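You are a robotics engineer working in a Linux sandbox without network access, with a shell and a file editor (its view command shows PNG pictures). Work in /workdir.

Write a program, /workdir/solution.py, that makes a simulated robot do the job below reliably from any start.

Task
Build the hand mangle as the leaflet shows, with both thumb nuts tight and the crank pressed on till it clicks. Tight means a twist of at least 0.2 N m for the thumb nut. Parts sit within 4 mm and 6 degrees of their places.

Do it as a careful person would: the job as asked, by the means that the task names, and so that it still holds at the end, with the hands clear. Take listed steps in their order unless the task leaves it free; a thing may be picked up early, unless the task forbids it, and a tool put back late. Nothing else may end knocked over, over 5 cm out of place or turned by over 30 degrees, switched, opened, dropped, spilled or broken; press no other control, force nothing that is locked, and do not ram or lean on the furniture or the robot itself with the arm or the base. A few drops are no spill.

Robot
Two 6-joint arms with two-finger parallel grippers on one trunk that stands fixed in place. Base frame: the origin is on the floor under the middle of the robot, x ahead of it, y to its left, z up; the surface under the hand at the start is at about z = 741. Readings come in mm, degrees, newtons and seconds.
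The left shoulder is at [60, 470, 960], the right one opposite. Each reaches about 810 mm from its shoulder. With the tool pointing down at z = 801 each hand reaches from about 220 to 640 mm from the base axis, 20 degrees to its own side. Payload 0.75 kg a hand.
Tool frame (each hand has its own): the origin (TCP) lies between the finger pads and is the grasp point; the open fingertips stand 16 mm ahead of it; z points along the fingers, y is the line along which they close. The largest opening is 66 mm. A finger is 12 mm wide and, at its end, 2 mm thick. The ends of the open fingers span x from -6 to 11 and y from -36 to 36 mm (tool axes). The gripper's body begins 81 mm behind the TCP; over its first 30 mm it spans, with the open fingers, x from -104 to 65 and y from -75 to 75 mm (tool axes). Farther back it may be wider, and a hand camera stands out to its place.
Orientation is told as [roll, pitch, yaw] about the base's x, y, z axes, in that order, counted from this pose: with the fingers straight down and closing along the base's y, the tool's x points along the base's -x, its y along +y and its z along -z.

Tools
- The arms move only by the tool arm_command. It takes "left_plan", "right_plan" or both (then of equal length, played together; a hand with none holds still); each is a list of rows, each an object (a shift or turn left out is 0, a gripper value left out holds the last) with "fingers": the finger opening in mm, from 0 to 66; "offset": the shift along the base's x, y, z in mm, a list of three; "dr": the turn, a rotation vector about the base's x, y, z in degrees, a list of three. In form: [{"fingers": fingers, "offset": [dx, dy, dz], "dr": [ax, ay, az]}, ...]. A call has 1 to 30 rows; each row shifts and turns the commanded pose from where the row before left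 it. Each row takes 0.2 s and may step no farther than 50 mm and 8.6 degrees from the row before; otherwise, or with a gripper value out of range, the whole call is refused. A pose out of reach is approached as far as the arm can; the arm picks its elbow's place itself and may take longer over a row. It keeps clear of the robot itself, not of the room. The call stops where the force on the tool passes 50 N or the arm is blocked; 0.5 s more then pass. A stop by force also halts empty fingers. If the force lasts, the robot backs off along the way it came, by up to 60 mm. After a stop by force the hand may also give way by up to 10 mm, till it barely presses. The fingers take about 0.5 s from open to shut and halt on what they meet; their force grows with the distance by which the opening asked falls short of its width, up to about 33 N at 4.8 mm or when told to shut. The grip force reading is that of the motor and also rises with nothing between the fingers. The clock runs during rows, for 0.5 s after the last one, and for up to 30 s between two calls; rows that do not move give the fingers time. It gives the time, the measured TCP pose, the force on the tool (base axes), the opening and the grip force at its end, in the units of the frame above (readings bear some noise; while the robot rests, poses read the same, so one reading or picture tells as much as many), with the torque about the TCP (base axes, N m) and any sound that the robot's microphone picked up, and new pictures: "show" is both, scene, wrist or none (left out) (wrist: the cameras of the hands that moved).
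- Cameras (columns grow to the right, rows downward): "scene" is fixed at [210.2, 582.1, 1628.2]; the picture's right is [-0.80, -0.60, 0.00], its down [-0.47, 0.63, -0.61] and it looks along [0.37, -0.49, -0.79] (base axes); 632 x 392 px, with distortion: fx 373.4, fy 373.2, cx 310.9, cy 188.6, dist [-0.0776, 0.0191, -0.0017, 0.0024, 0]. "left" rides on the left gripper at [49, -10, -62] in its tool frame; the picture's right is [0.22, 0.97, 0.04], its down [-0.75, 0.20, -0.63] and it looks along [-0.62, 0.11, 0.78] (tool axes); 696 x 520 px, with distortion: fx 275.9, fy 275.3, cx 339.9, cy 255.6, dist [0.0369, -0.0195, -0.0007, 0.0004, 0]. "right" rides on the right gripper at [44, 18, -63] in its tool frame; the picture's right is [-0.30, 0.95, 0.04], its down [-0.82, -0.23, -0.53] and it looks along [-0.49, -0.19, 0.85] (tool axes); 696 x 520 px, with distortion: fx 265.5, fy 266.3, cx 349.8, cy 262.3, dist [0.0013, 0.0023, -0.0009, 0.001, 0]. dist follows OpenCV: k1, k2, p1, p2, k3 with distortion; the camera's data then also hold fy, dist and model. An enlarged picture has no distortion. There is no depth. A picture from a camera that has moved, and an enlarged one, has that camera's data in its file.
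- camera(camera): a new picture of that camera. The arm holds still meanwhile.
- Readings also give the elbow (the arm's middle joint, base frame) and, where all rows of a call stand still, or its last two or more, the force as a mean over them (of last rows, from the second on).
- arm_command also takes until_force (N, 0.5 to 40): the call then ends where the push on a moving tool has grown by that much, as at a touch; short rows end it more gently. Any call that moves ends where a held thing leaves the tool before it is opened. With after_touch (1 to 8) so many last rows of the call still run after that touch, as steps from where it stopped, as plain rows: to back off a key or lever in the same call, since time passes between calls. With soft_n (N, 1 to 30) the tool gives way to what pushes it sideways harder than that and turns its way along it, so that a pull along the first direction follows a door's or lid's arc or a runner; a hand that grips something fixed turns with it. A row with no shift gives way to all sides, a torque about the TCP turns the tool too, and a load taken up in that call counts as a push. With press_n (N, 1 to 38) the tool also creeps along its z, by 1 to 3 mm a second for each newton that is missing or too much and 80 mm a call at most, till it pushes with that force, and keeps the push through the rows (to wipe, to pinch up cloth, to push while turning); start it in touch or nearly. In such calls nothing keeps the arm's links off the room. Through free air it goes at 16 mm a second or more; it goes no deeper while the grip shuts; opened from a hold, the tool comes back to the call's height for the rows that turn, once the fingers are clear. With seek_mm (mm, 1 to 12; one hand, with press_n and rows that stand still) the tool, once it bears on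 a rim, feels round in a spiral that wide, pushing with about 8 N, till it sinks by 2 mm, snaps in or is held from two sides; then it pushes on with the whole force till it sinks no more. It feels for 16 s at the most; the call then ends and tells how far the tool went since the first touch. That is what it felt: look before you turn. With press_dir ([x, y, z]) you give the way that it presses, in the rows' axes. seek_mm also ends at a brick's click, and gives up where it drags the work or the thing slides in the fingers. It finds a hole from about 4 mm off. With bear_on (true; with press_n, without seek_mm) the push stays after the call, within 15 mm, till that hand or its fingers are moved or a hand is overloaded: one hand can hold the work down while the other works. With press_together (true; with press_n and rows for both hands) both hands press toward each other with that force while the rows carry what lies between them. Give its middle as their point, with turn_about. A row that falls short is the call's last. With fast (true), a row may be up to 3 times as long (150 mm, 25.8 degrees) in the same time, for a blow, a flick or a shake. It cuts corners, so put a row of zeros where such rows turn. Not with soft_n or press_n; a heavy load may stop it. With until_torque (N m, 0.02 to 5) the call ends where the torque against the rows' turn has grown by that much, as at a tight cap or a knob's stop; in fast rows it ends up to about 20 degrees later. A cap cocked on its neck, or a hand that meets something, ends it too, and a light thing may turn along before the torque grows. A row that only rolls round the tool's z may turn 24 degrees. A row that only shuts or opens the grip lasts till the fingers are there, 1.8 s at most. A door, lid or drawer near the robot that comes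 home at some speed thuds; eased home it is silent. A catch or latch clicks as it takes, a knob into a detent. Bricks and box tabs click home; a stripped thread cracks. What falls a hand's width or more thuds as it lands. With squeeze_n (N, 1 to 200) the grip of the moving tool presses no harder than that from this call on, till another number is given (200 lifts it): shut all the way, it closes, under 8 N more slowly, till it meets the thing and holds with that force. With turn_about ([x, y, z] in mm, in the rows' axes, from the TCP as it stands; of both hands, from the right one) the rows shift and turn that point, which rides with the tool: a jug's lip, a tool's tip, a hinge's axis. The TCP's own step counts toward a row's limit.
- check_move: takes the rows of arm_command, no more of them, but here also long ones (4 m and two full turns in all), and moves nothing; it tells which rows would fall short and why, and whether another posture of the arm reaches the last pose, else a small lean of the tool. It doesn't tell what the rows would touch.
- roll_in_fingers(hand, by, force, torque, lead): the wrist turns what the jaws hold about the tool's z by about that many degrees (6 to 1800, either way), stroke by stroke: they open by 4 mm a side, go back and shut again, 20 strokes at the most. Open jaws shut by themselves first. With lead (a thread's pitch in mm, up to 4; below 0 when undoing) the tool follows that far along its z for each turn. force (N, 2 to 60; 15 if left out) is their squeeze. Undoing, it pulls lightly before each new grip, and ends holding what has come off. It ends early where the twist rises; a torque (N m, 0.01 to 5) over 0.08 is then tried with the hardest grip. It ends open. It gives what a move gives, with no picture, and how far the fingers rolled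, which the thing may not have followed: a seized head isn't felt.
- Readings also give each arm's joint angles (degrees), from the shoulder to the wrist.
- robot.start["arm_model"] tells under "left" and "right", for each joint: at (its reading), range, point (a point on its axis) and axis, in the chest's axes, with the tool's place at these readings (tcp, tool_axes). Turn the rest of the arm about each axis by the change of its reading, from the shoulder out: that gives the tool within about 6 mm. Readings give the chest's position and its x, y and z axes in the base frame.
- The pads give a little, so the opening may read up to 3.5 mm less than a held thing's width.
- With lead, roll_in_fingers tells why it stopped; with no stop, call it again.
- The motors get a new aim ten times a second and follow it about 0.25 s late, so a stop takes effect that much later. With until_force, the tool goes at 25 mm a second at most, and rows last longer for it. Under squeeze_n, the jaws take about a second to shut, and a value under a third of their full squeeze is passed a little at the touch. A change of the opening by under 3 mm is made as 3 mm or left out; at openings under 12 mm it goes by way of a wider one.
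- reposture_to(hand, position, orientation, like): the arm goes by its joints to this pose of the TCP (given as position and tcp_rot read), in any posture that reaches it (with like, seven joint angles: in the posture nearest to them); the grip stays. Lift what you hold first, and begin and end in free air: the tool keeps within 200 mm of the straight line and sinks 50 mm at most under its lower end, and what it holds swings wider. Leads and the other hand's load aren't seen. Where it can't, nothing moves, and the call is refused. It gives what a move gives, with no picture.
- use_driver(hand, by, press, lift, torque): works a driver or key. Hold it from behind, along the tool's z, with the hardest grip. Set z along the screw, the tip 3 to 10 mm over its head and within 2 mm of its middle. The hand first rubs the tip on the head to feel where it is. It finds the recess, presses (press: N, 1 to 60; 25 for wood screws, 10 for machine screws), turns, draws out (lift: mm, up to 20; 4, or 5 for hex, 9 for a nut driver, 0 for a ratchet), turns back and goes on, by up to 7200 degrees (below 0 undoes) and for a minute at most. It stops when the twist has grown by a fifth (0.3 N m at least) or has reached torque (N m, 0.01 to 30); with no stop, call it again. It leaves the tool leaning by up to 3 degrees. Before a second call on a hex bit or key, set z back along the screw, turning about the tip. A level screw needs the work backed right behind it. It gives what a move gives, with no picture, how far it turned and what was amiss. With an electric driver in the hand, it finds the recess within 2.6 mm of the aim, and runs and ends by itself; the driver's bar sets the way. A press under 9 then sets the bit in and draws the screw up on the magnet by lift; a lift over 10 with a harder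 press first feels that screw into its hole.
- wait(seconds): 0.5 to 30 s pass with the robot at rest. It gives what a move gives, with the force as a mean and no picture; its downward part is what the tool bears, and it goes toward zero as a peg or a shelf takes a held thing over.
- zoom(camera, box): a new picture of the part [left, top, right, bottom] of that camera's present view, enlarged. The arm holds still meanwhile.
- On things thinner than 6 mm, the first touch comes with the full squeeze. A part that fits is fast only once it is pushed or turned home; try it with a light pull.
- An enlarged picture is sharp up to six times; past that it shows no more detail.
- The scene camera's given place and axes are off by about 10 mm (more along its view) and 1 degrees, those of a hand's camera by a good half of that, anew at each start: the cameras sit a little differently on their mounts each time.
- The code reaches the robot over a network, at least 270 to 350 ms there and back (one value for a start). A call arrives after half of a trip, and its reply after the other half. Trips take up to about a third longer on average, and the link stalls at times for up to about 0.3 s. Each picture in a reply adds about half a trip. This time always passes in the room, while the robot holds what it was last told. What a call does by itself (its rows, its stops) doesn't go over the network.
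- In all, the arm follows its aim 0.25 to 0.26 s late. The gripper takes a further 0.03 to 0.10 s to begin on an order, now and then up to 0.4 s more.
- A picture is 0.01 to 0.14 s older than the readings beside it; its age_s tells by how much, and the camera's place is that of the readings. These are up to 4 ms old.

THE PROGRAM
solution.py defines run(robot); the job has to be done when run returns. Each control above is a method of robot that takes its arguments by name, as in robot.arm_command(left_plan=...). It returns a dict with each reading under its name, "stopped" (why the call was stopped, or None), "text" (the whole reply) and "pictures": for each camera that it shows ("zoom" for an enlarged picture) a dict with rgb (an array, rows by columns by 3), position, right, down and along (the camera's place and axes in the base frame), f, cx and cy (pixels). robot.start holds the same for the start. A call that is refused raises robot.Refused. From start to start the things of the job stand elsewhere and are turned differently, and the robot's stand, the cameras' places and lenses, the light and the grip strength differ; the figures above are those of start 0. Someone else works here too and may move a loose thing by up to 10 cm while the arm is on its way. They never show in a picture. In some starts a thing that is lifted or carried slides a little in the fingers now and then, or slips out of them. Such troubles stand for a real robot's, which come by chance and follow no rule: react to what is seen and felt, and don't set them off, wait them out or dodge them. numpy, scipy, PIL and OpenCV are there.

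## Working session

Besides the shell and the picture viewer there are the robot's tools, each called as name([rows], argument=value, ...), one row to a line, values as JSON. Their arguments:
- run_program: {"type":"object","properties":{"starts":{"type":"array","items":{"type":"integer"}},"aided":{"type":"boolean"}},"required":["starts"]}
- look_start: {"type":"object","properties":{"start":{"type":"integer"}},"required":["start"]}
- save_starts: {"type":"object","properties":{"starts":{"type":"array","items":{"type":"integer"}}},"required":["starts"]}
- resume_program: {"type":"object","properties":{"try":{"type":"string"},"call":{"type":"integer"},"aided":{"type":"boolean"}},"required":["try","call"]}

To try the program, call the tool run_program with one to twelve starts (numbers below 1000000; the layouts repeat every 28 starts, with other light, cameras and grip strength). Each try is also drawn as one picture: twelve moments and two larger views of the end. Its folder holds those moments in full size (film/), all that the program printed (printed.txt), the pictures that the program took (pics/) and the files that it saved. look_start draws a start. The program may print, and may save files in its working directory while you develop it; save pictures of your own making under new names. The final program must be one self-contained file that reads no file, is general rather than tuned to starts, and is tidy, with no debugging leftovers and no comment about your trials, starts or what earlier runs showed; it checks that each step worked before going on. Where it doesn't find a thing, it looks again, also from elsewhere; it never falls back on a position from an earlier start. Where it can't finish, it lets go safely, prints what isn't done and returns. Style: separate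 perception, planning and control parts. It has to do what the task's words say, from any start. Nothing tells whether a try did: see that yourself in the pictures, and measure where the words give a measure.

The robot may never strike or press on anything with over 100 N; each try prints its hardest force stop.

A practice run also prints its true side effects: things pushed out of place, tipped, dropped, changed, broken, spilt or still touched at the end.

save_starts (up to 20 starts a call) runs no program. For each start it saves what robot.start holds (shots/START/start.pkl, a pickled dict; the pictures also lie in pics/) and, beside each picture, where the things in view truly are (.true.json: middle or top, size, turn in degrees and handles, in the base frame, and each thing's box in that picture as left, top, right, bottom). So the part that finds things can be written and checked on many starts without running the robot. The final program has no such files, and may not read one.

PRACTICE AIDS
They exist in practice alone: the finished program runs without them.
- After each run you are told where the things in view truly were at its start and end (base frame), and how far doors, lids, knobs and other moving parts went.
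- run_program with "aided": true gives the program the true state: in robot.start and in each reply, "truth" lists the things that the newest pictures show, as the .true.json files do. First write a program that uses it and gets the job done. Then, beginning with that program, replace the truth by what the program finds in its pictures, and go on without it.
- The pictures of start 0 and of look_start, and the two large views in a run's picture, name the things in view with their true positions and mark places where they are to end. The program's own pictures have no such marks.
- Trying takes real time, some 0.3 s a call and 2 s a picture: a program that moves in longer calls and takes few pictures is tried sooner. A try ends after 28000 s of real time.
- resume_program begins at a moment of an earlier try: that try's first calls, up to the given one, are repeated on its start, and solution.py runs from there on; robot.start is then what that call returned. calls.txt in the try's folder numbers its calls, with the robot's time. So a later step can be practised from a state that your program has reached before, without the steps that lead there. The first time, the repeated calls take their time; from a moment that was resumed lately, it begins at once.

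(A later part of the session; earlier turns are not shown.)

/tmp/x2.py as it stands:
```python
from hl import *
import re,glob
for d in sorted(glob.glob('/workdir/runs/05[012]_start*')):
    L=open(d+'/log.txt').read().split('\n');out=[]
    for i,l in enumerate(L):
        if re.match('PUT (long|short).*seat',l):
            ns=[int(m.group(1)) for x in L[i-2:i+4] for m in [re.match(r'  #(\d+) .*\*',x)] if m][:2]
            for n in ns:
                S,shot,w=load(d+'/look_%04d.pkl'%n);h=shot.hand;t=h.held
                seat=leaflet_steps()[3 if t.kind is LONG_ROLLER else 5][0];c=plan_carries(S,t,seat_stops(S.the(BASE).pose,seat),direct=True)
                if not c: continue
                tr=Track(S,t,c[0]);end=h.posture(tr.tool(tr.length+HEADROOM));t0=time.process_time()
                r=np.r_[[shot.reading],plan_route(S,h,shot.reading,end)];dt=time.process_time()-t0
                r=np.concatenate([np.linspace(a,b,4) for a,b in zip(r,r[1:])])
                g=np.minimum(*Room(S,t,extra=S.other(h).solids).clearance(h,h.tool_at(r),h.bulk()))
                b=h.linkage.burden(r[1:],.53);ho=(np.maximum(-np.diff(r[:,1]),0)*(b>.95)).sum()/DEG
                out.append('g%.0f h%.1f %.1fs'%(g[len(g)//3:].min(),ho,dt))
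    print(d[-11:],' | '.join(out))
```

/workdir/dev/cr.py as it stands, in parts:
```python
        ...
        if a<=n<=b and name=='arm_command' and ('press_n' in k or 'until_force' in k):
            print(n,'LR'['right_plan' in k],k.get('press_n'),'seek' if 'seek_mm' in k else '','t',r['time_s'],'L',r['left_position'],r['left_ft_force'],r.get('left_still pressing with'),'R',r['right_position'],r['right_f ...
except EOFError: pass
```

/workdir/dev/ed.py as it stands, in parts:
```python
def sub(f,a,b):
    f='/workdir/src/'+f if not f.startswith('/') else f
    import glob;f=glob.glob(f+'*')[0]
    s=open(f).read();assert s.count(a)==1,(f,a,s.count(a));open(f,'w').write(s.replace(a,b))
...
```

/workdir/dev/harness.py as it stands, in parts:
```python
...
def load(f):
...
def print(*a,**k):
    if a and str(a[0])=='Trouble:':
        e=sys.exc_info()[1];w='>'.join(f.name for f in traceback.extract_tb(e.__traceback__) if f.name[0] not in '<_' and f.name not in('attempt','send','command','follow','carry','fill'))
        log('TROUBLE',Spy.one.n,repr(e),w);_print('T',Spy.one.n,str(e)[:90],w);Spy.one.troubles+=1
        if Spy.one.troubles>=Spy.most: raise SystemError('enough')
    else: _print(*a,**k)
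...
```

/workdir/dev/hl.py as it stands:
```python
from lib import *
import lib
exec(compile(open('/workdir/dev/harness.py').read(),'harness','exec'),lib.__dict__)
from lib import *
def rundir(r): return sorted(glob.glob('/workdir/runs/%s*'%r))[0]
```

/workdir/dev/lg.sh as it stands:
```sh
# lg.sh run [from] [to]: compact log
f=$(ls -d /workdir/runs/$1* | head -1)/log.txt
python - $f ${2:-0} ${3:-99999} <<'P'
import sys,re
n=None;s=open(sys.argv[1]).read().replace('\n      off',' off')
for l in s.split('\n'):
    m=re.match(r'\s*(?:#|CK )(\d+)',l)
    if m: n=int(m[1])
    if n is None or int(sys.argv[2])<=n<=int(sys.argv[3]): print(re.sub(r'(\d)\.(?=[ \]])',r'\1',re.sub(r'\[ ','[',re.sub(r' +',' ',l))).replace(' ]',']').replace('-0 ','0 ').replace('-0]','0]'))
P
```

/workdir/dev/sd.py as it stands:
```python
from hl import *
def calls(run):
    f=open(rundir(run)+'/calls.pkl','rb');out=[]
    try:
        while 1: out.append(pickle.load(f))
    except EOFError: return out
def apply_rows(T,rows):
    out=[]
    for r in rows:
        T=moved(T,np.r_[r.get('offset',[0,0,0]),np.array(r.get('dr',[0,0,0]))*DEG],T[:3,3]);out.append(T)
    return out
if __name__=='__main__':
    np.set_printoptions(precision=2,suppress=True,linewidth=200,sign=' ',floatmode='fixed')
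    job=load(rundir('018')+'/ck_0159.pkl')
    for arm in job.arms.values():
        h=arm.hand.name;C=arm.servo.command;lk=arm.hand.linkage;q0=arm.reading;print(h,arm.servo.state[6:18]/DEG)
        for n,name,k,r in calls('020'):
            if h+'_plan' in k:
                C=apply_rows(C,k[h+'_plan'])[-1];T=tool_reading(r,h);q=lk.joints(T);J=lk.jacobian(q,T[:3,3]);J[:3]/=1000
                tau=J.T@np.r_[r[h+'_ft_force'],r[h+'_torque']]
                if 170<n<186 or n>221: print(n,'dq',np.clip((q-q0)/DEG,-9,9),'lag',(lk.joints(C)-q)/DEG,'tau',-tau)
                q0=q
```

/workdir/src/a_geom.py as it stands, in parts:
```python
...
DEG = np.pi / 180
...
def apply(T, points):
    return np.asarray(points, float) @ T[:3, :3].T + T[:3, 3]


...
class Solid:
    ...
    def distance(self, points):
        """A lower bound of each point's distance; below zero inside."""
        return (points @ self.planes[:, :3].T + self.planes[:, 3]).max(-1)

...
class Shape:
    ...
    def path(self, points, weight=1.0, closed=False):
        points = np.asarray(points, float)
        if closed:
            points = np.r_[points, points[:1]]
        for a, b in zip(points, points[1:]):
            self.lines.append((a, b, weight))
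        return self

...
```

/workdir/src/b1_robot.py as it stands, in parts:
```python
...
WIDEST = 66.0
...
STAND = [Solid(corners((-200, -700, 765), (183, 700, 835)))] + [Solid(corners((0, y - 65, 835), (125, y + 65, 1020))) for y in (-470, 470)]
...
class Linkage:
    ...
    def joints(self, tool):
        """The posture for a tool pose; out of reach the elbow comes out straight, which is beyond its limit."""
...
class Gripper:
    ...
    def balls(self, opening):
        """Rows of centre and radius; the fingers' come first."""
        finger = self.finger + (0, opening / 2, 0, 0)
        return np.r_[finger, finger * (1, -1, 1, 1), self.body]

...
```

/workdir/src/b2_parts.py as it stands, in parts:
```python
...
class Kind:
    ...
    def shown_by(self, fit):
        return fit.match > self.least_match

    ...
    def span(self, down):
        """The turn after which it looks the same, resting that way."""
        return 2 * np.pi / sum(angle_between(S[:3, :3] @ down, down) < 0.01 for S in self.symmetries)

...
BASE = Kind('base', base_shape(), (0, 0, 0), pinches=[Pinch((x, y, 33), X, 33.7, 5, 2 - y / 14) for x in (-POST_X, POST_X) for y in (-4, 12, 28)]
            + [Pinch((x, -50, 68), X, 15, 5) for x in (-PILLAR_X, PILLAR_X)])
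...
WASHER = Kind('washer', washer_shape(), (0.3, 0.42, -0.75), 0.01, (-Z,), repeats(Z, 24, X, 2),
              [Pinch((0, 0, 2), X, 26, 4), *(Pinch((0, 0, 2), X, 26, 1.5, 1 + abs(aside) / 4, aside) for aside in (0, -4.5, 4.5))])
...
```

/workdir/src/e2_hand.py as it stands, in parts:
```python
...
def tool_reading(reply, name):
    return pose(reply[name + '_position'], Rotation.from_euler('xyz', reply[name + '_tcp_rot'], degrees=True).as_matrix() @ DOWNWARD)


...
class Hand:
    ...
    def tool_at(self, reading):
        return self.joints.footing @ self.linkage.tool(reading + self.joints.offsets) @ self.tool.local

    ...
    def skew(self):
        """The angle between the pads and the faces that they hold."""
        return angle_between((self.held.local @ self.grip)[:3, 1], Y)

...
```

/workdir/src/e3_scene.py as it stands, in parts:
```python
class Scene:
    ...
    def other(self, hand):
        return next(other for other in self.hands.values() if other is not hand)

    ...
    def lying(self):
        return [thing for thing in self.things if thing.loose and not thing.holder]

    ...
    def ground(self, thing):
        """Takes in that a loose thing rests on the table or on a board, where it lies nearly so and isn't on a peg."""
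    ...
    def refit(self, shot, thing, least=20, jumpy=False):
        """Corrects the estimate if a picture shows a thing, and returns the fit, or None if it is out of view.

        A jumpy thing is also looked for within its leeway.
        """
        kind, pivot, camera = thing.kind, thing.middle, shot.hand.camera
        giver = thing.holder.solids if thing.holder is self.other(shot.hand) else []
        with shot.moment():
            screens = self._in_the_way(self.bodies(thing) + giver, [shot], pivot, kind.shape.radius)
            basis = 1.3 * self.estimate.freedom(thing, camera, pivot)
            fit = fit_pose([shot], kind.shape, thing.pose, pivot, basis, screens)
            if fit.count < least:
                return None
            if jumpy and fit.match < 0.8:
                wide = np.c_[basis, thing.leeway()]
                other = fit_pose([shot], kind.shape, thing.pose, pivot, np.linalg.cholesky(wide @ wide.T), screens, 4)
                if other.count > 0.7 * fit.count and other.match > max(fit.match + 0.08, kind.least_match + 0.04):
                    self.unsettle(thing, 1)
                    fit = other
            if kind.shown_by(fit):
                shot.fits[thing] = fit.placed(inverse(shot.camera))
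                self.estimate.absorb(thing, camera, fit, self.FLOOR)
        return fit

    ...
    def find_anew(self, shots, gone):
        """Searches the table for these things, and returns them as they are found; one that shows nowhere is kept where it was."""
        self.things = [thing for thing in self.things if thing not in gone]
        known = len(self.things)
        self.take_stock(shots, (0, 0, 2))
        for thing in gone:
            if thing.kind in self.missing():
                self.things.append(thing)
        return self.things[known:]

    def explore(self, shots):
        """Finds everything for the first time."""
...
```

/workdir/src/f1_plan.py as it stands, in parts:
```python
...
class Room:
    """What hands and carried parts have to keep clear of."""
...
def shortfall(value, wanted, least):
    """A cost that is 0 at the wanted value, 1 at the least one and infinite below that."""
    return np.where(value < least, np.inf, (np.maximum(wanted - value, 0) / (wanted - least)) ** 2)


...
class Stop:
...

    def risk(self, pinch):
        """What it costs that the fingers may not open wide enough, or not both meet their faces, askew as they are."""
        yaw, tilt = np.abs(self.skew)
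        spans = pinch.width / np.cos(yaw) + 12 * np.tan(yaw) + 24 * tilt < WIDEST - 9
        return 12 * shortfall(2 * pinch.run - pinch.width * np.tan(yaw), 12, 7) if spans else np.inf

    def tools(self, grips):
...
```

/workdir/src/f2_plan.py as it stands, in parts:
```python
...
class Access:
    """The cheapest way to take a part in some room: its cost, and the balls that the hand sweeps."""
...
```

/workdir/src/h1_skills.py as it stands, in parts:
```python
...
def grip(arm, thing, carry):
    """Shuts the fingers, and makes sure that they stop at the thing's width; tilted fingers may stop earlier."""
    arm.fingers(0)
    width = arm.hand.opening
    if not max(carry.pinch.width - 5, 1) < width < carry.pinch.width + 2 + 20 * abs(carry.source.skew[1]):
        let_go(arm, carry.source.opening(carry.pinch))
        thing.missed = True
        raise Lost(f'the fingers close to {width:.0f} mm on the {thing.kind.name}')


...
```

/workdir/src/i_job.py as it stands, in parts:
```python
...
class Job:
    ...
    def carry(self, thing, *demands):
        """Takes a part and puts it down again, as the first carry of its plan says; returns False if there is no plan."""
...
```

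```bash
cd /workdir; cp -r src src_bak_0835; cat dev/harness.py; cat dev/x2.py; cat dev/mk.py; cat dev/f.sh
```

```text
# executed after src in the same namespace
import pickle,time,os,sys,traceback,resource
np.set_printoptions(precision=1,suppress=True,linewidth=200)
KINDS={k.name:k for k in STOCK+[BASE,TABLE]}
CLASSES={n:c for n,c in list(globals().items()) if isinstance(c,type) and n in 'Job Arm Servo Scene Hand Thing Frame Joints Estimate Linkage Gripper Solid Shape Seat Pinch Shot Picture Fit Carry Stop Track'.split()}
class _P(pickle.Pickler):
    def persistent_id(s,o):
        if isinstance(o,Kind): return ('k',o.name)
        if isinstance(o,type) and CLASSES.get(o.__name__) is o: return ('c',o.__name__)
        if isinstance(o,(Spy,type({}.values()))): return ('r',0)
        if isinstance(o,np.ndarray) and o.dtype==np.uint8 and o.ndim==3: return ('j',cv2.imencode('.jpg',o,[cv2.IMWRITE_JPEG_QUALITY,96,cv2.IMWRITE_JPEG_SAMPLING_FACTOR,cv2.IMWRITE_JPEG_SAMPLING_FACTOR_444])[1].tobytes())
class _U(pickle.Unpickler):
    def persistent_load(s,p):
        return KINDS[p[1]] if p[0]=='k' else CLASSES[p[1]] if p[0]=='c' else Spy.one if p[0]=='r' else cv2.imdecode(np.frombuffer(p[1],np.uint8),1)
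def save(o,f):
    with open(f,'wb') as h: _P(h).dump(o)
def load(f):
    o=_U(open(f,'rb')).load();S=o.scene if isinstance(o,Job) else o[0]
    for h in S.hands.values():
        h.__dict__.setdefault('wedged',False)
        if h.joints.parent is None:
            h.joints.parent=S.estimate.add(Frame(None,shift(*h.linkage.shoulder)),errors(3,(.45,.45,0)))
            for t in S.lying(): S.estimate.loosen({t:1},t.middle,freedom(t.middle,(0,0,5)));S.ground(t)
    for t in S.things: t.__dict__.setdefault('missed',False);t.__dict__.setdefault('failed_grips',[]);t.__dict__.setdefault('origin',np.eye(4))
    return o
def log(*a):
    if Spy.one: print(*a,file=Spy.one.file,flush=True)
    else: print(*a)
D6=np.r_[1,1,1,[1/DEG]*3]
def tw4(t): return '%.1f,%.1f,%.1f'%tuple(t[:3])+(' r%.1f'%(norm(t[3:])/DEG) if norm(t[3:])>.7*DEG else '')
class Spy:
    one=None;troubles=0;most=5
    def __init__(s,robot,n=0):
        s.robot,s.n,s.start,s.Refused,s.truth,s.t=robot,n,robot.start,robot.Refused,[],0;s.file=open('log.txt','w');Spy.one=s
    def __getattr__(s,name):
        def call(**k):
            s.n+=1;r=getattr(s.robot,name)(**k);s.t=r.get('time_s',s.t)
            with open('calls.pkl','ab') as f: pickle.dump((s.n,name,k,{a:b if a!='pictures' else {c:{x:y for x,y in d.items() if x!='rgb'} for c,d in b.items()} for a,b in r.items()}),f)
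            if r.get('pictures'): s.truth=r.get('truth') or []
            if 'time_s' in r:
                for h in ('left','right'):
                    if h+'_plan' in k or k.get('hand')==h:
                        rows=k.get(h+'_plan',[]);o={a:b for a,b in k.items() if '_plan' not in a}
                        snd={a:b for a,b in r.items() if not a.startswith(('left','right','chest')) and a not in('text','time_s','truth','pictures','stops so far') and b and not a.startswith('stopped ')}
                        log('  #%d %s%d'%(s.n,h[0].upper(),len(rows)),'z%.0f'%r[h+'_position'][2],'F%.0f'%r[h+'_ft_force'][2],'w%.1f'%r[h+'_gripper_width'] if any('fingers' in x for x in rows) else '',o or '',snd or '',r['text'][:300] if name!='arm_command' else '')
            return r
        return call
def short(t): return t.kind.name.split()[0 if 'bear' in t.kind.name or 'roll' in t.kind.name else -1]
def truth_err(S,t):
    L=[x for x in (Spy.one.truth if Spy.one else []) if x['name'].endswith(t.kind.name) and 'centre' in x]
    if not L: return ''
    x=min(L,key=lambda x:norm(t.middle-x['centre']));e=t.middle-x['centre']
    return 'e(%.0f,%.0f,%.0f)'%tuple(e) if norm(e)<40 else 'e?'
def patch(cls,name):
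    def deco(f):
        old=getattr(cls,name) if isinstance(cls,type) else globals()[name]
        new=lambda *a,**k:f(old,*a,**k)
        setattr(cls,name,new) if isinstance(cls,type) else globals().__setitem__(name,new)
    return deco
_fits=[];_notes=[]
@patch(None,'fit_pose')
def _(old,*a,**k):
    f=old(*a,**k);_fits.append(f);del _fits[:-3];return f
@patch(Scene,'refit')
def _(old,S,shot,t,*a,**k):
    del _fits[:];before=inverse(shot.hand.tool_at(shot.reading))@t.pose;v=old(S,shot,t,*a,**k)
    if v is not None:
        tw=twist_between(before,inverse(shot.hand.tool_at(shot.reading))@t.pose,apply(before,t.kind.shape.middle))
        _notes.append((t,'%s%s %s/%d'%(short(t),'*' if t.holder else '','>'.join(dict.fromkeys('%d'%(100*f.match) for f in _fits)),_fits[0].count)+(' d%.1f,%.1f'%(norm(tw[:3]),norm(tw[3:])/DEG) if norm(tw*D6)>.8 else '')));del _notes[:-30]
    return v
@patch(Scene,'observe')
def _(old,S,shot,*wanted):
    n=Spy.one.n if Spy.one else 0
    if n: save((S,shot,wanted),'look_%04d.pkl'%n)
    del _notes[:];t=time.process_time();r=old(S,shot,*wanted)
    log('  #%d'%n,' | '.join(s+(' '+truth_err(S,th) if th in wanted[:1] else '') for th,s in _notes));return r
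@patch(Arm,'push')
def _(old,arm,*tools,**k):
    old(arm,*tools,**k);log('      off',tw4(twist_between(tools[-1],arm.hand.tool.pose,tools[-1][:3,3])))
@patch(Arm,'run_up')
def _(old,arm,T,o):
    old(arm,T,o);log('      offR',tw4(twist_between(T,arm.hand.tool.pose,T[:3,3])))
@patch(Servo,'learn')
def _(old,sv,q):
    with open('calls.pkl','ab') as f: pickle.dump((Spy.one.n,'learn',dict(mass=sv.state[-1]),{}),f)
    old(sv,q)
@patch(Servo,'carry')
def _(old,sv,m):
    with open('calls.pkl','ab') as f: pickle.dump((Spy.one.n,'carry',dict(mass=m),{}),f)
    old(sv,m)
@patch(Track,'miss')
def _(old,tr):
    m=old(tr);log('      miss %.1f h %.1f'%(m,tr.height()-tr.length),tw4(twist_between(tr.part(tr.height()),tr.thing.pose,tr.thing.pose[:3,3])));return m
for _n in ('pick','put'):
    @patch(None,_n)
    def _(old,arm,t,c,_n=_n):
        log(_n.upper(),short(t),arm.hand.name,'pinch',c.pinch.point,'skew',np.array(c.source.skew)/DEG,'lean %d/%d'%(lean_of((t.pose@c.grip)[:3,2])/DEG,lean_of((c.goal@c.grip)[:3,2])/DEG),'from',t.pose[:3,3],'to',c.goal[:3,3],'seat' if c.stop.seat else 'table','t%d'%Spy.one.t)
        r=old(arm,t,c)
        if t.seat: log('   seated',twist_between(t.kind.alike(t.seat.place,t.local),t.local,t.local[:3,3])*D6)
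        return r
def checkpoint(job,label):
    save(job,'ck_%04d.pkl'%Spy.one.n);log('CK',Spy.one.n,label)
@patch(Job,'carry')
def _(old,job,t,*a,**k):
    checkpoint(job,short(t));return old(job,t,*a,**k)
_print=print
def print(*a,**k):
    if a and str(a[0])=='Trouble:':
        e=sys.exc_info()[1];w='>'.join(f.name for f in traceback.extract_tb(e.__traceback__) if f.name[0] not in '<_' and f.name not in('attempt','send','command','follow','carry','fill'))
        log('TROUBLE',Spy.one.n,repr(e),w);_print('T',Spy.one.n,str(e)[:90],w);Spy.one.troubles+=1
        if Spy.one.troubles>=Spy.most: raise SystemError('enough')
    else: _print(*a,**k)
for _n in('survey','tighten','hang','make_room'):
    @patch(Job,_n)
    def _(old,job,*a,_n=_n):
        checkpoint(job,_n);return old(job,*a)
for _n in('explore','find_anew'):
    @patch(Scene,_n)
    def _(old,S,shots,*a,_n=_n):
        if a and not a[0] and not S.missing(): return []
        if Spy.one: save((S,shots,*a),'survey_%04d.pkl'%Spy.one.n)
        was=list(S.things);r=old(S,shots,*a)
        log('SURVEY gone',[(short(t),t.middle) for t in was if t not in S.things],'new',[(short(t),t.middle,int(t.tilt/DEG)) for t in S.things if was and t not in was],'missing',[k.name for k in Counter(STOCK)-Counter(t.kind for t in S.things)]);return r
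@patch(None,'hand_over')
def _(old,a,b,t,g,k):
    log('HANDOVER',short(t),a.hand.name,g.pinch.point,k.pinch.point);old(a,b,t,g,k)
@patch(None,'swing')
def _(old,arm,cr,c,a):
    log('SWING',arm.hand.name,c.pinch.point,'%.0f by %.0f'%(swing_of(cr)/DEG,a/DEG));old(arm,cr,c,a)
@patch(None,'slide_base')
def _(old,arms,b,cs):
    f=lambda T:np.r_[T[:2,3],yaw_of(T)/DEG];log('SLIDE',len(arms),f(b.pose),f(cs[0].goal));old(arms,b,cs);log('SLID',f(b.pose))
def harness(robot,script,ck=None):
    spy=Spy(robot,int(ck[-8:-4]) if ck else 0);job=load(ck) if ck else Job(spy)
    for a,b in zip(sum(job.steps,[]),sum(leaflet_steps(),[])): a.__dict__.update(b.__dict__)
    for a in job.arms.values(): a.pair=job.arms.values()
    try: script(job)
    except Exception: e=sys.exc_info()[1];print(repr(e),[(f.name,f.lineno) for f in traceback.extract_tb(e.__traceback__) if f.name[0] not in '<_'],traceback.extract_tb(e.__traceback__)[-1].line)
    _print(list(job.undone())[:3]);checkpoint(job,'end');print('calls',spy.n,'time',spy.t,'cpu %d'%time.process_time(),'MB',resource.getrusage(0).ru_maxrss//1024)
@patch(Track,'arrived')
def _(old,tr,*a):
    r=old(tr,*a);A=inverse(tr.anchor.pose);T=A@tr.thing.pose
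    log('      arrived',r,'h %.1f'%tr.height(),twist_between(A@tr.part(0),T,apply(T,tr.thing.kind.shape.middle))*D6);return r
Spy.most=22
def script(job):
    job.build();job.stand_clear()
"mk.py script.py [checkpoint]: builds a practice solution.py"
import sys,glob
src='\n\n'.join(open(f).read() for f in sorted(glob.glob('/workdir/src/*.py')))
ck=glob.glob('/workdir/runs/%s*/ck_%04d.pkl'%(sys.argv[2],int(sys.argv[3])))[0] if len(sys.argv)>2 else None
s=src+'\n'+open('/workdir/dev/harness.py').read()+'\n'+open(sys.argv[1]).read()+'\ndef run(robot): harness(robot,script,%r)\n'%ck
compile(s,'s','exec');open('/workdir/solution.py','w').write(s)
# f.sh run from to [from to ...]
r=$1; shift; while [ $# -gt 0 ]; do bash /workdir/dev/lg.sh $r $1 $2 | cut -c1-${W:-130} | grep -vE "^ #[0-9]+ [LR][0-9]+ z[0-9]+ F-?[0-9]+ *$|^CK|^TROU" | sed -E "s/'stopped': 'stopped in //; s/; the commanded.*//; s/ e\([-0-9,]*\)| e\?//"; shift 2; echo; done
```

```bash
cd /workdir/dev; cat ed.py hl.py py.sh; for s in 105 111 100 91 104 98 101; do echo == $s; ls ../runs/060_start$s | grep -E "^(ck|survey)" | sed 's/.pkl//' | tr '\n' ' ' | cut -c1-600; echo; grep -E "^TROUBLE" ../runs/060_start$s/log.txt | cut -c1-110 | head -12; done
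```

```text
def sub(f,a,b):
    f='/workdir/src/'+f if not f.startswith('/') else f
    import glob;f=glob.glob(f+'*')[0]
    s=open(f).read();assert s.count(a)==1,(f,a,s.count(a));open(f,'w').write(s.replace(a,b))
def between(f,a,b,new):
    "replace from the start of a up to (not including) b; b None = end of file"
    import glob;f=glob.glob('/workdir/src/'+f+'*')[0]
    s=open(f).read();assert s.count(a)==1,(f,a,s.count(a));i=s.index(a);j=len(s) if b is None else s.index(b,i+1)
    open(f,'w').write(s[:i]+new+s[j:])
from lib import *
import lib
exec(compile(open('/workdir/dev/harness.py').read(),'harness','exec'),lib.__dict__)
from lib import *
def rundir(r): return sorted(glob.glob('/workdir/runs/%s*'%r))[0]
#!/bin/bash
cd /workdir/dev; PYTHONPATH=.:$PYTHONPATH exec python "$@"
== 105
ck_0000 ck_0036 ck_0074 ck_0099 ck_0143 ck_0172 ck_0188 ck_0224 ck_0256 ck_0292 ck_0327 ck_0358 ck_0399 ck_0416 ck_0445 ck_0479 ck_0496 ck_0529 ck_0558 ck_0625 ck_0676 ck_0713 ck_0742 ck_0759 ck_0772 ck_0824 ck_0859 ck_0893 ck_0927 ck_0961 ck_0995 survey_0036 survey_0809 survey_0824 

TROUBLE 624 Trouble("the top bar doesn't go into its place") put
TROUBLE 671 Trouble("the top bar doesn't go into its place") put
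TROUBLE 770 Lost('stopped in row 6 (left hand): the held thing left the tool; the commanded pose is now the me
TROUBLE 824 Lost('no hand can bring the washer to its place') clear_way
TROUBLE 859 Lost('no hand can bring the washer to its place') clear_way
TROUBLE 893 Lost('no hand can bring the washer to its place') clear_way
TROUBLE 927 Lost('no hand can bring the washer to its place') clear_way
TROUBLE 961 Lost('no hand can bring the washer to its place') clear_way
TROUBLE 995 Lost('no hand can bring the washer to its place') clear_way
== 111
ck_0000 ck_0036 ck_0052 ck_0069 ck_0108 ck_0125 ck_0149 ck_0179 ck_0208 ck_0224 ck_0258 ck_0274 ck_0307 ck_0317 ck_0359 ck_0367 ck_0408 ck_0416 ck_0457 ck_0465 ck_0506 ck_0514 ck_0555 ck_0563 ck_0604 ck_0613 survey_0036 survey_0353 survey_0359 survey_0402 survey_0408 survey_0451 survey_0457 survey_0500 survey_0506 survey_0549 survey_0555 survey_0598 survey_0604 

TROUBLE 317 Lost('the fingers close to 50 mm on the long axle roller') pick>grip
TROUBLE 367 Lost('the fingers close to 50 mm on the long axle roller') pick>grip
TROUBLE 416 Lost('the fingers close to 50 mm on the long axle roller') pick>grip
TROUBLE 465 Lost('the fingers close to 50 mm on the long axle roller') pick>grip
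TROUBLE 514 Lost('the fingers close to 50 mm on the long axle roller') pick>grip
TROUBLE 563 Lost('the fingers close to 50 mm on the long axle roller') pick>grip
TROUBLE 612 Lost('the fingers close to 50 mm on the long axle roller') pick>grip
== 100
ck_0000 ck_0036 ck_0052 ck_0069 ck_0086 ck_0125 ck_0142 ck_0169 ck_0211 ck_0240 ck_0286 ck_0318 ck_0348 ck_0380 ck_0412 ck_0439 ck_0468 ck_0499 ck_0528 ck_0555 ck_0572 ck_0606 ck_0634 ck_0658 ck_0689 ck_0717 ck_0775 ck_0826 ck_0833 ck_0883 ck_0890 ck_0940 ck_0947 ck_0998 ck_1075 ck_1082 ck_1089 ck_1096 ck_1102 ck_1138 ck_1183 ck_1208 ck_1233 survey_0036 

TROUBLE 775 Lost("the left camera doesn't show the thumb nut in its place") tighten>screw_down>turn_once>look
TROUBLE 833 Lost("the left camera doesn't show the thumb nut in its place") tighten>screw_down>turn_once>look
TROUBLE 890 Lost("the left camera doesn't show the thumb nut in its place") tighten>screw_down>turn_once>look
TROUBLE 947 Lost("the left camera doesn't show the thumb nut in its place") tighten>screw_down>turn_once>look
TROUBLE 1082 Trouble('the fingers are held up on their way round the crank') pick>reach_for>close_in
TROUBLE 1089 Trouble('the fingers are held up on their way round the crank') pick>reach_for>close_in
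TROUBLE 1096 Trouble('the fingers are held up on their way round the crank') pick>reach_for>close_in
TROUBLE 1102 Trouble('the fingers are held up on their way round the crank') pick>reach_for>close_in
== 91
ck_0000 ck_0036 ck_0052 ck_0070 ck_0088 ck_0129 ck_0158 ck_0166 ck_0219 ck_0236 survey_0036 

TROUBLE 166 Trouble('the fingers are held up on their way round the square post') pick>reach_for>close_in
TROUBLE 232 Lost("the right camera doesn't show the square post in its place") pick>look
TROUBLE 233 Trouble('there is no room to put the square post down') free_hands>lay_aside>plan_aside
TROUBLE 233 Trouble('there is no room to put the square post down') free_hands>lay_aside>plan_aside
TROUBLE 234 Trouble('there is no room to put the square post down') free_hands>lay_aside>plan_aside
TROUBLE 234 Trouble('there is no room to put the square post down') free_hands>lay_aside>plan_aside
TROUBLE 235 Trouble('there is no room to put the square post down') free_hands>lay_aside>plan_aside
TROUBLE 235 Trouble('there is no room to put the square post down') free_hands>lay_aside>plan_aside
TROUBLE 235 Trouble('there is no room to put the square post down') stand_clear>free_hands>lay_aside>plan_asid
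== 104
ck_0000 ck_0036 ck_0053 ck_0070 ck_0110 ck_0135 ck_0180 ck_0208 ck_0243 ck_0276 ck_0302 ck_0319 ck_0352 ck_0364 ck_0416 ck_0432 ck_0448 ck_0481 ck_0508 ck_0545 ck_0579 ck_0613 ck_0647 ck_0681 ck_0715 survey_0036 survey_0401 survey_0416 

TROUBLE 362 Lost('stopped in row 6 (right hand): the held thing left the tool; the commanded pose is now the m
TROUBLE 508 Lost('no hand can bring the black bearing to its place') clear_way
TROUBLE 545 Lost('no hand can bring the black bearing to its place') clear_way
TROUBLE 579 Lost('no hand can bring the black bearing to its place') clear_way
TROUBLE 613 Lost('no hand can bring the black bearing to its place') clear_way
TROUBLE 647 Lost('no hand can bring the black bearing to its place') clear_way
TROUBLE 681 Lost('no hand can bring the black bearing to its place') clear_way
TROUBLE 715 Lost('no hand can bring the black bearing to its place') clear_way
== 98
ck_0000 ck_0036 ck_0053 ck_0093 ck_0123 ck_0154 ck_0202 ck_0231 ck_0247 ck_0285 ck_0321 ck_0364 ck_0394 ck_0429 ck_0455 ck_0472 ck_0501 ck_0529 ck_0545 ck_0577 ck_0606 ck_0651 ck_0667 ck_0684 ck_0691 ck_0707 ck_0714 ck_0748 ck_0775 ck_0805 ck_0832 ck_0925 ck_1036 ck_1080 ck_1116 ck_1142 survey_0036 

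TROUBLE 123 Trouble("the drip pan doesn't sit in its place") put>check_seat
TROUBLE 666 Lost("the washer doesn't go into its place") put
TROUBLE 688 Lost("the washer doesn't go into its place") put
TROUBLE 690 Lost('stopped in row 5 (right hand): the force on the tool passed its limit at 63 N (the readings 
== 101
ck_0000 ck_0036 ck_0053 ck_0069 ck_0090 ck_0127 ck_0149 ck_0177 ck_0211 ck_0241 ck_0267 ck_0274 ck_0309 ck_0344 ck_0370 ck_0410 ck_0444 ck_0503 ck_0519 ck_0552 ck_0590 ck_0621 ck_0650 ck_0681 ck_0708 ck_0734 ck_0742 ck_0769 ck_0794 ck_0864 ck_0932 ck_0983 ck_1008 ck_1034 survey_0036 

TROUBLE 90 Lost("the left camera doesn't show the base in its place") make_room>slide_base>reach_for>close_in>
TROUBLE 266 Trouble('the beech bearing has moved in the fingers') put>lower>watch
TROUBLE 502 Trouble("the short axle roller doesn't go into its place") put
TROUBLE 742 Trouble('the fingers are held up on their way round the thumb nut') pick>reach_for>close_in
```

```bash
cd /workdir/dev; cat > /tmp/e1.py <<'EOF'
from ed import *
sub('e3','''                self.things.append(thing)
        return self.things[known:]''','''                self.things.append(thing)
        for thing in self.lying():
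            self.ground(thing)
        return self.things[known:]''')
sub('f1','''    def risk(self, pinch):
        """What it costs that the fingers may not open wide enough, or not both meet their faces, askew as they are."""
        yaw, tilt = np.abs(self.skew)
        spans = pinch.width / np.cos(yaw) + 12 * np.tan(yaw) + 24 * tilt < WIDEST - 9
        return 12 * shortfall(2 * pinch.run - pinch.width * np.tan(yaw), 12, 7) if spans else np.inf
''','''    def span(self, pinch):
        """The opening at which the fingers meet the part, askew as they are."""
        yaw, tilt = np.abs(self.skew)
        return pinch.width / np.cos(yaw) + 12 * np.tan(yaw) + 24 * tilt

    def risk(self, pinch):
        """What it costs that the fingers may not open wide enough, or not both meet their faces."""
        return 12 * shortfall(2 * pinch.run - pinch.width * np.tan(abs(self.skew[0])), 12, 7) if self.span(pinch) < WIDEST - 9 else np.inf
''')
sub('h1','''at the thing's width; tilted fingers may stop earlier."""''','''at the thing's width; fingers that are askew may stop earlier."""''')
sub('h1','''< width < carry.pinch.width + 2 + 20 * abs(carry.source.skew[1]):''','''< width < carry.source.span(carry.pinch) + 2:''')
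sub('e3','''            if jumpy and fit.match < 0.8:''','''            if jumpy and fit.match < (0.62 if kind is BASE else 0.8):''')
sub('e3','''                if other.count > 0.7 * fit.count and other.match''','''                enough = max(0.7 * fit.count, 100 * (kind is BASE)) if kind.shown_by(fit) or kind is BASE else min(0.7 * fit.count, 60)
                if other.count > enough and other.match''')
EOF
./py.sh /tmp/e1.py
cat > /tmp/t1.py <<'EOF'
from hl import *
job=load(rundir('060_start105')+'/ck_0824.pkl');S=job.scene
for t in S.lying():
    if t.kind is WASHER:
        print(t.middle,S.level,t.tilt/DEG,Access(S,t,Room(S,t)).cost)
        for i in range(3):
            S.ground(t);print(' ',t.middle,Access(S,t,Room(S,t)).cost)
EOF
./py.sh /tmp/t1.py; grep -n "least_match\|def shown_by" -A2 ../src/b2_parts.py | head -40
```

```text
[ 377.  -377.6  758.3] 742.9130195151939 0.9032495943201752 0.1879567879404627
  [ 377.  -377.6  758.3] 0.1879567879404627
  [ 377.  -377.6  758.3] 0.1879567879404627
  [ 377.  -377.6  758.3] 0.1879567879404627
[322.3  63.2 742.6] 742.9130195151939 1.6034015192642657 inf
  [322.2  63.2 743.5] 3.153644593784239
  [322.2  63.2 743.9] 2.6880858445759404
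  [322.2  63.2 744.1] 2.5573017412540624
160:    least_match is how well its edges have to match a picture for it to count as seen.
161-    """
162-    name: str
--
173:    least_match: float = 0.5
174-
175:    def shown_by(self, fit):
176:        return fit.match > self.least_match
177-
178-    def rest(self, down):
--
263:                   [turn(Z, np.pi)], Shape().rod((138, 0, 0), (161, 0, 0), 6, ends=(0, 1)), least_match=0.43)
264-SHORT_ROLLER = Kind('short axle roller', roller_shape(134), (0.5, 0.28, 0), 0.5, (-Z,), repeats(X, 24, Z),
265:                    [Pinch((x, 0, 0), Y, 44, 10, x / 8) for x in (0, 15)], least_match=0.43)
266-ROLLERS = (LONG_ROLLER, SHORT_ROLLER)
267-SPRING = Kind('pressure spring', spring_shape(), (-0.17, 0.3, 0.06), 0.02, (-Z, X), repeats(Z, 24, X, 14),
268:              [Pinch((0, 0, 14), X, 28, 7)], least_match=0.38)
269-BAR = Kind('top bar', bar_shape(), (-0.15, -0.02, -0.01), 0.1, (-Z, Y), repeats(Z, 2, X, 7),
270-           [Pinch((x, 0, 7), Y, 28, 3, (x / 40) ** 2) for x in (0, 25, 50, 75)])
--
274:           [Pinch((0, 0, 12), X, 27, 5)], [turn(X, np.pi, 9 * Z)], Shape().circle((0, 0, 0), Z, 9), least_match=0.43)
275-SHELF = Kind('feed shelf', shelf_shape(), (0.3, 0.41, -0.23), 0.06, (-Z, Y), repeats(Z, 2, X, 7.5),
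276-             [Pinch((x, 0, 8), Y, 48, 2, abs(x) / 40) for x in (-50, -25, 0, 25, 50)])
```

```bash
cd /workdir/dev; cat > /tmp/e1.py <<'EOF'
from ed import *
sub('e3','''            if jumpy and fit.match < (0.62 if kind is BASE else 0.8):''','''            if jumpy and (fit.match < 0.62 and fit.count > 100 if kind is BASE else fit.match < 0.8):''')
sub('e3','''max(0.7 * fit.count, 100 * (kind is BASE)) if kind.shown_by(fit) or kind is BASE else''','''0.7 * fit.count if kind.shown_by(fit) else''')
EOF
./py.sh /tmp/e1.py; cd ../runs; grep -oE "#[0-9]+ base [0-9]+>[0-9]+/[0-9]+ d[0-9.,]+" 05[5-9]*/log.txt 060*/log.txt | awk '{split($3,a,/[>\/]/); if (a[2]>a[1]+8 && a[2]>54) print}' | sed 's/log.txt//' | head -40
```

```text
055_start33/:#761 base 63>80/297 d2.1,0.2
055_start41/:#316 base 74>91/99 d2.9,4.9
055_start41/:#318 base 47>73/300 d3.4,4.9
059_start20/:#621 base 69>79/96 d3.2,1.3
059_start23/:#440 base 68>82/130 d1.9,0.1
059_start25/:#563 base 63>87/136 d5.8,0.0
059_start43/:#867 base 70>84/259 d1.8,0.1
059_start45/:#683 base 75>88/70 d7.5,0.1
059_start45/:#753 base 62>72/275 d2.0,0.2
060_start100/:#774 base 78>89/61 d23.5,0.1
060_start100/:#831 base 72>83/61 d22.4,0.1
060_start100/:#888 base 64>86/76 d24.5,0.3
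060_start100/:#945 base 59>82/77 d25.8,0.0
060_start107/:#1013 base 47>74/292 d9.1,0.8
060_start107/:#1082 base 63>74/84 d3.3,0.5
060_start109/:#105 base 74>83/335 d1.2,0.6
060_start99/:#943 base 75>88/76 d7.7,0.2
```

```bash
cd /workdir; diff -r src src_bak_0835 | grep -E "^[<>]" | cut -c1-170
```

```text
<             if jumpy and (fit.match < 0.62 and fit.count > 100 if kind is BASE else fit.match < 0.8):
>             if jumpy and fit.match < 0.8:
<                 enough = 0.7 * fit.count if kind.shown_by(fit) else min(0.7 * fit.count, 60)
<                 if other.count > enough and other.match > max(fit.match + 0.08, kind.least_match + 0.04):
>                 if other.count > 0.7 * fit.count and other.match > max(fit.match + 0.08, kind.least_match + 0.04):
<         for thing in self.lying():
<             self.ground(thing)
<     def span(self, pinch):
<         """The opening at which the fingers meet the part, askew as they are."""
<         yaw, tilt = np.abs(self.skew)
<         return pinch.width / np.cos(yaw) + 12 * np.tan(yaw) + 24 * tilt
< 
<         """What it costs that the fingers may not open wide enough, or not both meet their faces."""
<         return 12 * shortfall(2 * pinch.run - pinch.width * np.tan(abs(self.skew[0])), 12, 7) if self.span(pinch) < WIDEST - 9 else np.inf
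>         """What it costs that the fingers may not open wide enough, or not both meet their faces, askew as they are."""
>         yaw, tilt = np.abs(self.skew)
>         spans = pinch.width / np.cos(yaw) + 12 * np.tan(yaw) + 24 * tilt < WIDEST - 9
>         return 12 * shortfall(2 * pinch.run - pinch.width * np.tan(yaw), 12, 7) if spans else np.inf
<     """Shuts the fingers, and makes sure that they stop at the thing's width; fingers that are askew may stop earlier."""
>     """Shuts the fingers, and makes sure that they stop at the thing's width; tilted fingers may stop earlier."""
<     if not max(carry.pinch.width - 5, 1) < width < carry.source.span(carry.pinch) + 2:
>     if not max(carry.pinch.width - 5, 1) < width < carry.pinch.width + 2 + 20 * abs(carry.source.skew[1]):
```

```bash
cd /workdir/dev; cat > /tmp/e1.py <<'EOF'
from ed import *
sub('e3','''if jumpy and (fit.match < 0.62 and fit.count > 100 if kind is BASE else fit.match < 0.8):''','''if jumpy and fit.match < 0.8 and (kind is not BASE or fit.count > 95):''')
EOF
./py.sh /tmp/e1.py; W=150 bash f.sh 060_start100 1075 1138; cat > /tmp/t1.py <<'EOF'
from hl import *
from sd import calls
import re
for n,name,k,r in calls('060_start100'):
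    if 1078<=n<=1083 and name=='arm_command': print(n,[l for l in r['text'].split('\n') if 'clear' in l or 'short' in l or 'reach' in l][:2],r['right_position'],r['right_tcp_rot'])
EOF
./py.sh /tmp/t1.py | cut -c1-400
```

```text
 #1075 base 75/318 | nut 65>67/139 d2.3,0.3 | bar 87/248 d1.1,0.1 | washer 63/39 | spring 69/28
PICK crank right pinch (18, 0, -28) skew [0 12] lean 4/37 from [206.6 -411.4 752.7] to [382.9 -181 821] seat t2190
 #1076 R1 z1009 F-4 w24.1 
 #1078 crank 81/361 d1.5,0.9 
 #1079 R4 z791 F3 off -2.3,-1.4,-0.6
 #1080 crank 77/433 
 #1081 R5 z790 F6 off 1.0,-1.6,27.3
 #1082 R5 z863 F-5 off 4.0,-3.0,27.3
PICK crank right pinch (18, 0, -28) skew [-20 12] lean 20/44 from [207.7 -411.6 753.7] to [382.9 -180.9 820.9] seat t2206
 #1083 R1 z864 F-4 w32.1 
 #1085 crank 78/353 d1.4,0.3 
 #1086 R4 z822 F3 off 1.8,-2.8,27.2
 #1087 crank 78/445 
 #1088 R5 z790 F2 off 2.0,-2.9,24.8
 #1089 R6 z861 F-4 off 4.6,-2.9,24.1
PICK crank right pinch (18, 0, -28) skew [0 -12] lean 6/29 from [207.5 -412.2 754.1] to [382.9 -180.9 820.8] seat t2219
 #1090 R1 z862 F-5 w24.1 
 #1092 crank 70>71/278 d2.5,0.2 
 #1093 R4 z810 F3 off 3.1,-1.9,16.7
 #1094 crank 72>73/310 
 #1095 R6 z769 F2 off 0.6,-0.2,5.7
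 #1096 R6 z842 F-4 off 2.7,1.4,4.6
PICK crank right pinch (18, 0, -28) skew [0 12] lean 4/37 from [207.7 -410.4 754.2] to [382.9 -180.9 820.7] seat t2235
 #1098 crank 81/358 d1.3,0.5 
 #1099 R4 z794 F4 off -1.0,0.5,1.0
 #1100 crank 78/426 
 #1101 R5 z789 F3 off 2.1,-0.4,26.6
 #1102 R5 z863 F-6 off 5.5,-1.5,25.5
 #1104 R1 z1126 F-4 w65.9 
PICK crank right pinch (18, 0, -28) skew [-20 12] lean 20/44 from [207 -410.5 754.2] to [382.8 -181 820.7] seat t2321

1079 [] [221.4, -395.2, 791.4] [-9.4, -0.8, -83.3]
1081 ["right hand out of reach, approached as far as the arm can: row 1 (row 1: the arm would meet the robot's body; short by 5.0 mm and 0.0 degrees)"] [220.7, -394.5, 790.1] [-9.7, -0.5, -82.9]
1082 [] [235.3, -401.0, 863.0] [-9.4, -2.5, -83.9]
1083 [] [236.0, -401.0, 864.1] [-9.4, -2.4, -83.7]
```

```bash
cd /workdir/dev; sed -n '/^class Gripper/,$p' ../src/b1_robot.py; cat sd.py; grep -l "would meet the robot's body" ../runs/0[3-6]*/calls.pkl | wc -l
```

```text
class Gripper:
    """The hand's bulk in its tool frame: balls for clearance, solids for what it hides from a camera."""

    def __init__(self, camera):
        self.lens = camera[:3, 3]
        eye = self.lens - 9 * camera[:3, 2]
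        body = [(*eye, 17), (eye[0] + 2, 0.7 * eye[1], -88, 14), (35, 0.3 * eye[1], -95, 15)]
        body += [(x, y, -93, 15) for y in np.arange(-63, 64, 18) for x in np.array([-1, 1]) * (19 - abs(y) / 4.2)]
        body += [(0, y, -90, 15) for y in (-18, 0, 18)]
        body += [(x, y, -118, 22) for x in (-40, -65, -90) for y in (-8, 8)] + [(-98, y, -102, 12) for y in (-14, 14)]
        body += [(0, 0, z, 34) for z in range(-125, -216, -30)]
        self.body = np.array(body, float)
        finger = []
        for depth in (1.2, 4.5, 8.5, 13, 19, 26, 35, 46, 59, 73, 87):
            low, high, inner, outer = self._section(depth)
            radius = (outer - inner) / 2
            count = int(np.ceil((high - low - 2 * radius) / max(1.3 * radius, 3.5))) + 1
            finger += [(x, inner + radius, FINGERTIP - depth, radius)
                       for x in np.linspace(low + 0.8 * radius, high - 0.8 * radius, count)]
        self.finger = np.array(finger)

    @staticmethod
    def _section(depth):
        """A finger's extent in x, and its inner and outer face, at some depth behind its tip."""
        depth = min(depth, 70)
        return -2.5 - 0.31 * depth, 9 + 0.33 * depth, 0.05 * depth, 2.2 + 0.36 * depth

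    def balls(self, opening):
        """Rows of centre and radius; the fingers' come first."""
        finger = self.finger + (0, opening / 2, 0, 0)
        return np.r_[finger, finger * (1, -1, 1, 1), self.body]

    def fingers(self, opening, margin):
        solids = []
        for side in (-1, 1):
            points = []
            for depth in (-margin, 70, 97):
                low, high, inner, outer = self._section(depth)
                points += [(x, side * (y + opening / 2), FINGERTIP - depth)
                           for x in (low - margin, high + margin) for y in (inner - margin / 2, outer + margin)]
            solids.append(Solid(points))
        return solids

    @staticmethod
    def outline(opening):
        """The edges of the fingers that the hand's camera sees against the room."""
        edge = np.array([(12.7, 12.4, -24), (7.7, 2.3, 0), (7.7, 0, 0), (-2, 0, 0), (-18.1, 4.4, -45)]) + (0, opening / 2, FINGERTIP)
        return Shape().path(edge).path(edge * (1, -1, 1))

    def solids(self, opening):
        boxes = [((-30, -77, -106), (30, 77, -80)), ((-110, -25, -138), (0, 25, -98)),
                 ((-35, -35, -230), (35, 35, -100)), (self.lens - (12, 18, 36), self.lens + (24, 18, 8))]
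        return self.fingers(opening, 2.0) + [Solid(corners(*box)) for box in boxes]


def leaning(x, y, z, bearing, tilt, roll=0):
    """A tool pose with the fingers tilted from straight down toward a bearing (degrees)."""
    return shift(x, y, z) @ turn(Z, bearing * DEG) @ turn(Y, -tilt * DEG) @ pose(rotation=DOWNWARD) @ turn(Z, roll * DEG)
from hl import *
def calls(run):
    f=open(rundir(run)+'/calls.pkl','rb');out=[]
    try:
        while 1: out.append(pickle.load(f))
    except EOFError: return out
def apply_rows(T,rows):
    out=[]
    for r in rows:
        T=moved(T,np.r_[r.get('offset',[0,0,0]),np.array(r.get('dr',[0,0,0]))*DEG],T[:3,3]);out.append(T)
    return out
if __name__=='__main__':
    np.set_printoptions(precision=2,suppress=True,linewidth=200,sign=' ',floatmode='fixed')
    job=load(rundir('018')+'/ck_0159.pkl')
    for arm in job.arms.values():
        h=arm.hand.name;C=arm.servo.command;lk=arm.hand.linkage;q0=arm.reading;print(h,arm.servo.state[6:18]/DEG)
        for n,name,k,r in calls('020'):
            if h+'_plan' in k:
                C=apply_rows(C,k[h+'_plan'])[-1];T=tool_reading(r,h);q=lk.joints(T);J=lk.jacobian(q,T[:3,3]);J[:3]/=1000
                tau=J.T@np.r_[r[h+'_ft_force'],r[h+'_torque']]
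                if 170<n<186 or n>221: print(n,'dq',np.clip((q-q0)/DEG,-9,9),'lag',(lk.joints(C)-q)/DEG,'tau',-tau)
                q0=q
4
```

```bash
cd /workdir/dev; cat > /tmp/t1.py <<'EOF'
from hl import *
from sd import calls
import subprocess,os
runs=subprocess.getoutput("grep -l \"would meet the robot's body\" ../runs/0[2-6]*/calls.pkl").split()
for f in runs:
    run=f.split('/')[2];cks=sorted(glob.glob(os.path.dirname(f)+'/ck_*.pkl'))
    try: job=load(cks[-1])
    except Exception as e: print(run,'noload');continue
    for n,name,k,r in calls(run):
        if name=='arm_command' and "would meet the robot's body" in r['text']:
            h='right' if 'right_plan' in k else 'left';hand=job.scene.hands[h];T=tool_reading(r,h);b=hand.gripper.balls(r[h+'_gripper_width'])
            c=apply(T,b[:,:3]);g=STAND[0].distance(c)-b[:,3];i=g.argmin()
            T2=hand.tool_at(hand.linkage.joints(T));g2=STAND[0].distance(apply(T2,b[:,:3]))-b[:,3]
            print(run,n,h,T[:3,3],'gap read %.0f true %.0f'%(g.min(),g2.min()),'ball',b[i],'at',c[i],[l[l.index('short by'):] for l in r['text'].split('\n') if 'short by' in l][0][:20])
# how near have free moves come (by reading)?
best=[]
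for f in sorted(glob.glob('../runs/059*/calls.pkl')+glob.glob('../runs/060*/calls.pkl')):
    run=f.split('/')[2];job=load(sorted(glob.glob(os.path.dirname(f)+'/ck_*.pkl'))[-1])
    for n,name,k,r in calls(run):
        if name=='arm_command' and "would meet" not in r['text']:
            h='right' if 'right_plan' in k else 'left';hand=job.scene.hands[h];T=tool_reading(r,h);b=hand.gripper.balls(r[h+'_gripper_width'])
            c=apply(T,b[:,:3]);g=STAND[0].distance(c)-b[:,3];i=g.argmin();best.append((round(g.min(),1),run,n,str(b[i]),str(c[i])))
for x in sorted(best)[:14]: print(x)
EOF
./py.sh /tmp/t1.py | cut -c1-200
```

```text
053_start18 196 right [240.4 130.2 772.9] gap read 3 true 4 ball [ -8.3 -45.  -93.   15. ] at [197.7  80.8 853.4] short by 6.0 mm and 
053_start18 207 left [238.5 170.  781.1] gap read 5 true 6 ball [-14.6  37.6 -71.   11.9] at [199.7 217.6 835. ] short by 4.0 mm and 
055_start30 920 right [ 332.3 -157.6  888.5] gap read -14 true -15 ball [ -90.    8. -118.   22.] at [ 190.8 -162.5  843.2] short by 12.0 mm and
055_start72 1098 right [ 222.7 -392.3  775.3] gap read 7 true 13 ball [ 22.5 -27.5 -57.   11.9] at [ 202.3 -372.2  836.1] short by 5.0 mm and 
060_start100 1081 right [ 220.7 -394.5  790.1] gap read 6 true 11 ball [ 22.5 -27.5 -57.   11.9] at [ 200.5 -373.8  850.7] short by 5.0 mm and 
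060_start100 1101 right [ 221.9 -393.2  789.4] gap read 6 true 12 ball [ 22.5 -27.5 -57.   11.9] at [ 201.2 -372.1  849.7] short by 6.0 mm and 
060_start100 1144 right [ 228.5 -390.8  768.4] gap read 7 true 8 ball [  8.3 -45.  -93.   15. ] at [ 205.2 -338.5  854.8] short by 4.0 mm and 
(np.float64(-3.8), '060_start95', 280, '[ -90.   -8. -118.   22.]', '[201.2  76.8 849.3]')
(np.float64(-3.7), '060_start95', 278, '[ -90.   -8. -118.   22.]', '[201.3  77.2 849.3]')
(np.float64(2.7), '060_start106', 985, '[ -90.   -8. -118.   22.]', '[ 207.7 -145.6  847.4]')
(np.float64(3.2), '060_start101', 281, '[ -4.  63. -93.  15.]', '[201.2 -32.1 853.1]')
(np.float64(3.3), '060_start107', 1315, '[   0.    0. -215.   34.]', '[ 220.3 -526.8  843.3]')
(np.float64(3.5), '060_start101', 282, '[ -4.  63. -93.  15.]', '[201.5 -33.  852.8]')
(np.float64(3.5), '060_start106', 982, '[ -90.   -8. -118.   22.]', '[ 208.5 -145.3  846.9]')
(np.float64(5.8), '059_start23', 122, '[ -98.   14. -102.   12.]', '[198.3 -26.2 852.8]')
(np.float64(6.0), '060_start100', 1079, '[ 22.5 -27.5 -57.   11.9]', '[ 201.  -374.1  851.8]')
(np.float64(6.3), '059_start43', 66, '[ -98.  -14. -102.   12.]', '[164.2 -41.5 853.3]')
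(np.float64(6.4), '059_start43', 68, '[ -98.  -14. -102.   12.]', '[162.3 -41.2 853.4]')
(np.float64(6.6), '059_start43', 67, '[ -98.  -14. -102.   12.]', '[163.8 -42.  853.6]')
(np.float64(6.8), '059_start43', 634, '[ -4.  63. -93.  15.]', '[201.2  53.  856.8]')
(np.float64(6.8), '060_start100', 1095, '[-14.6  27.5 -57.   11.9]', '[ 201.8 -364.3  826.6]')
```

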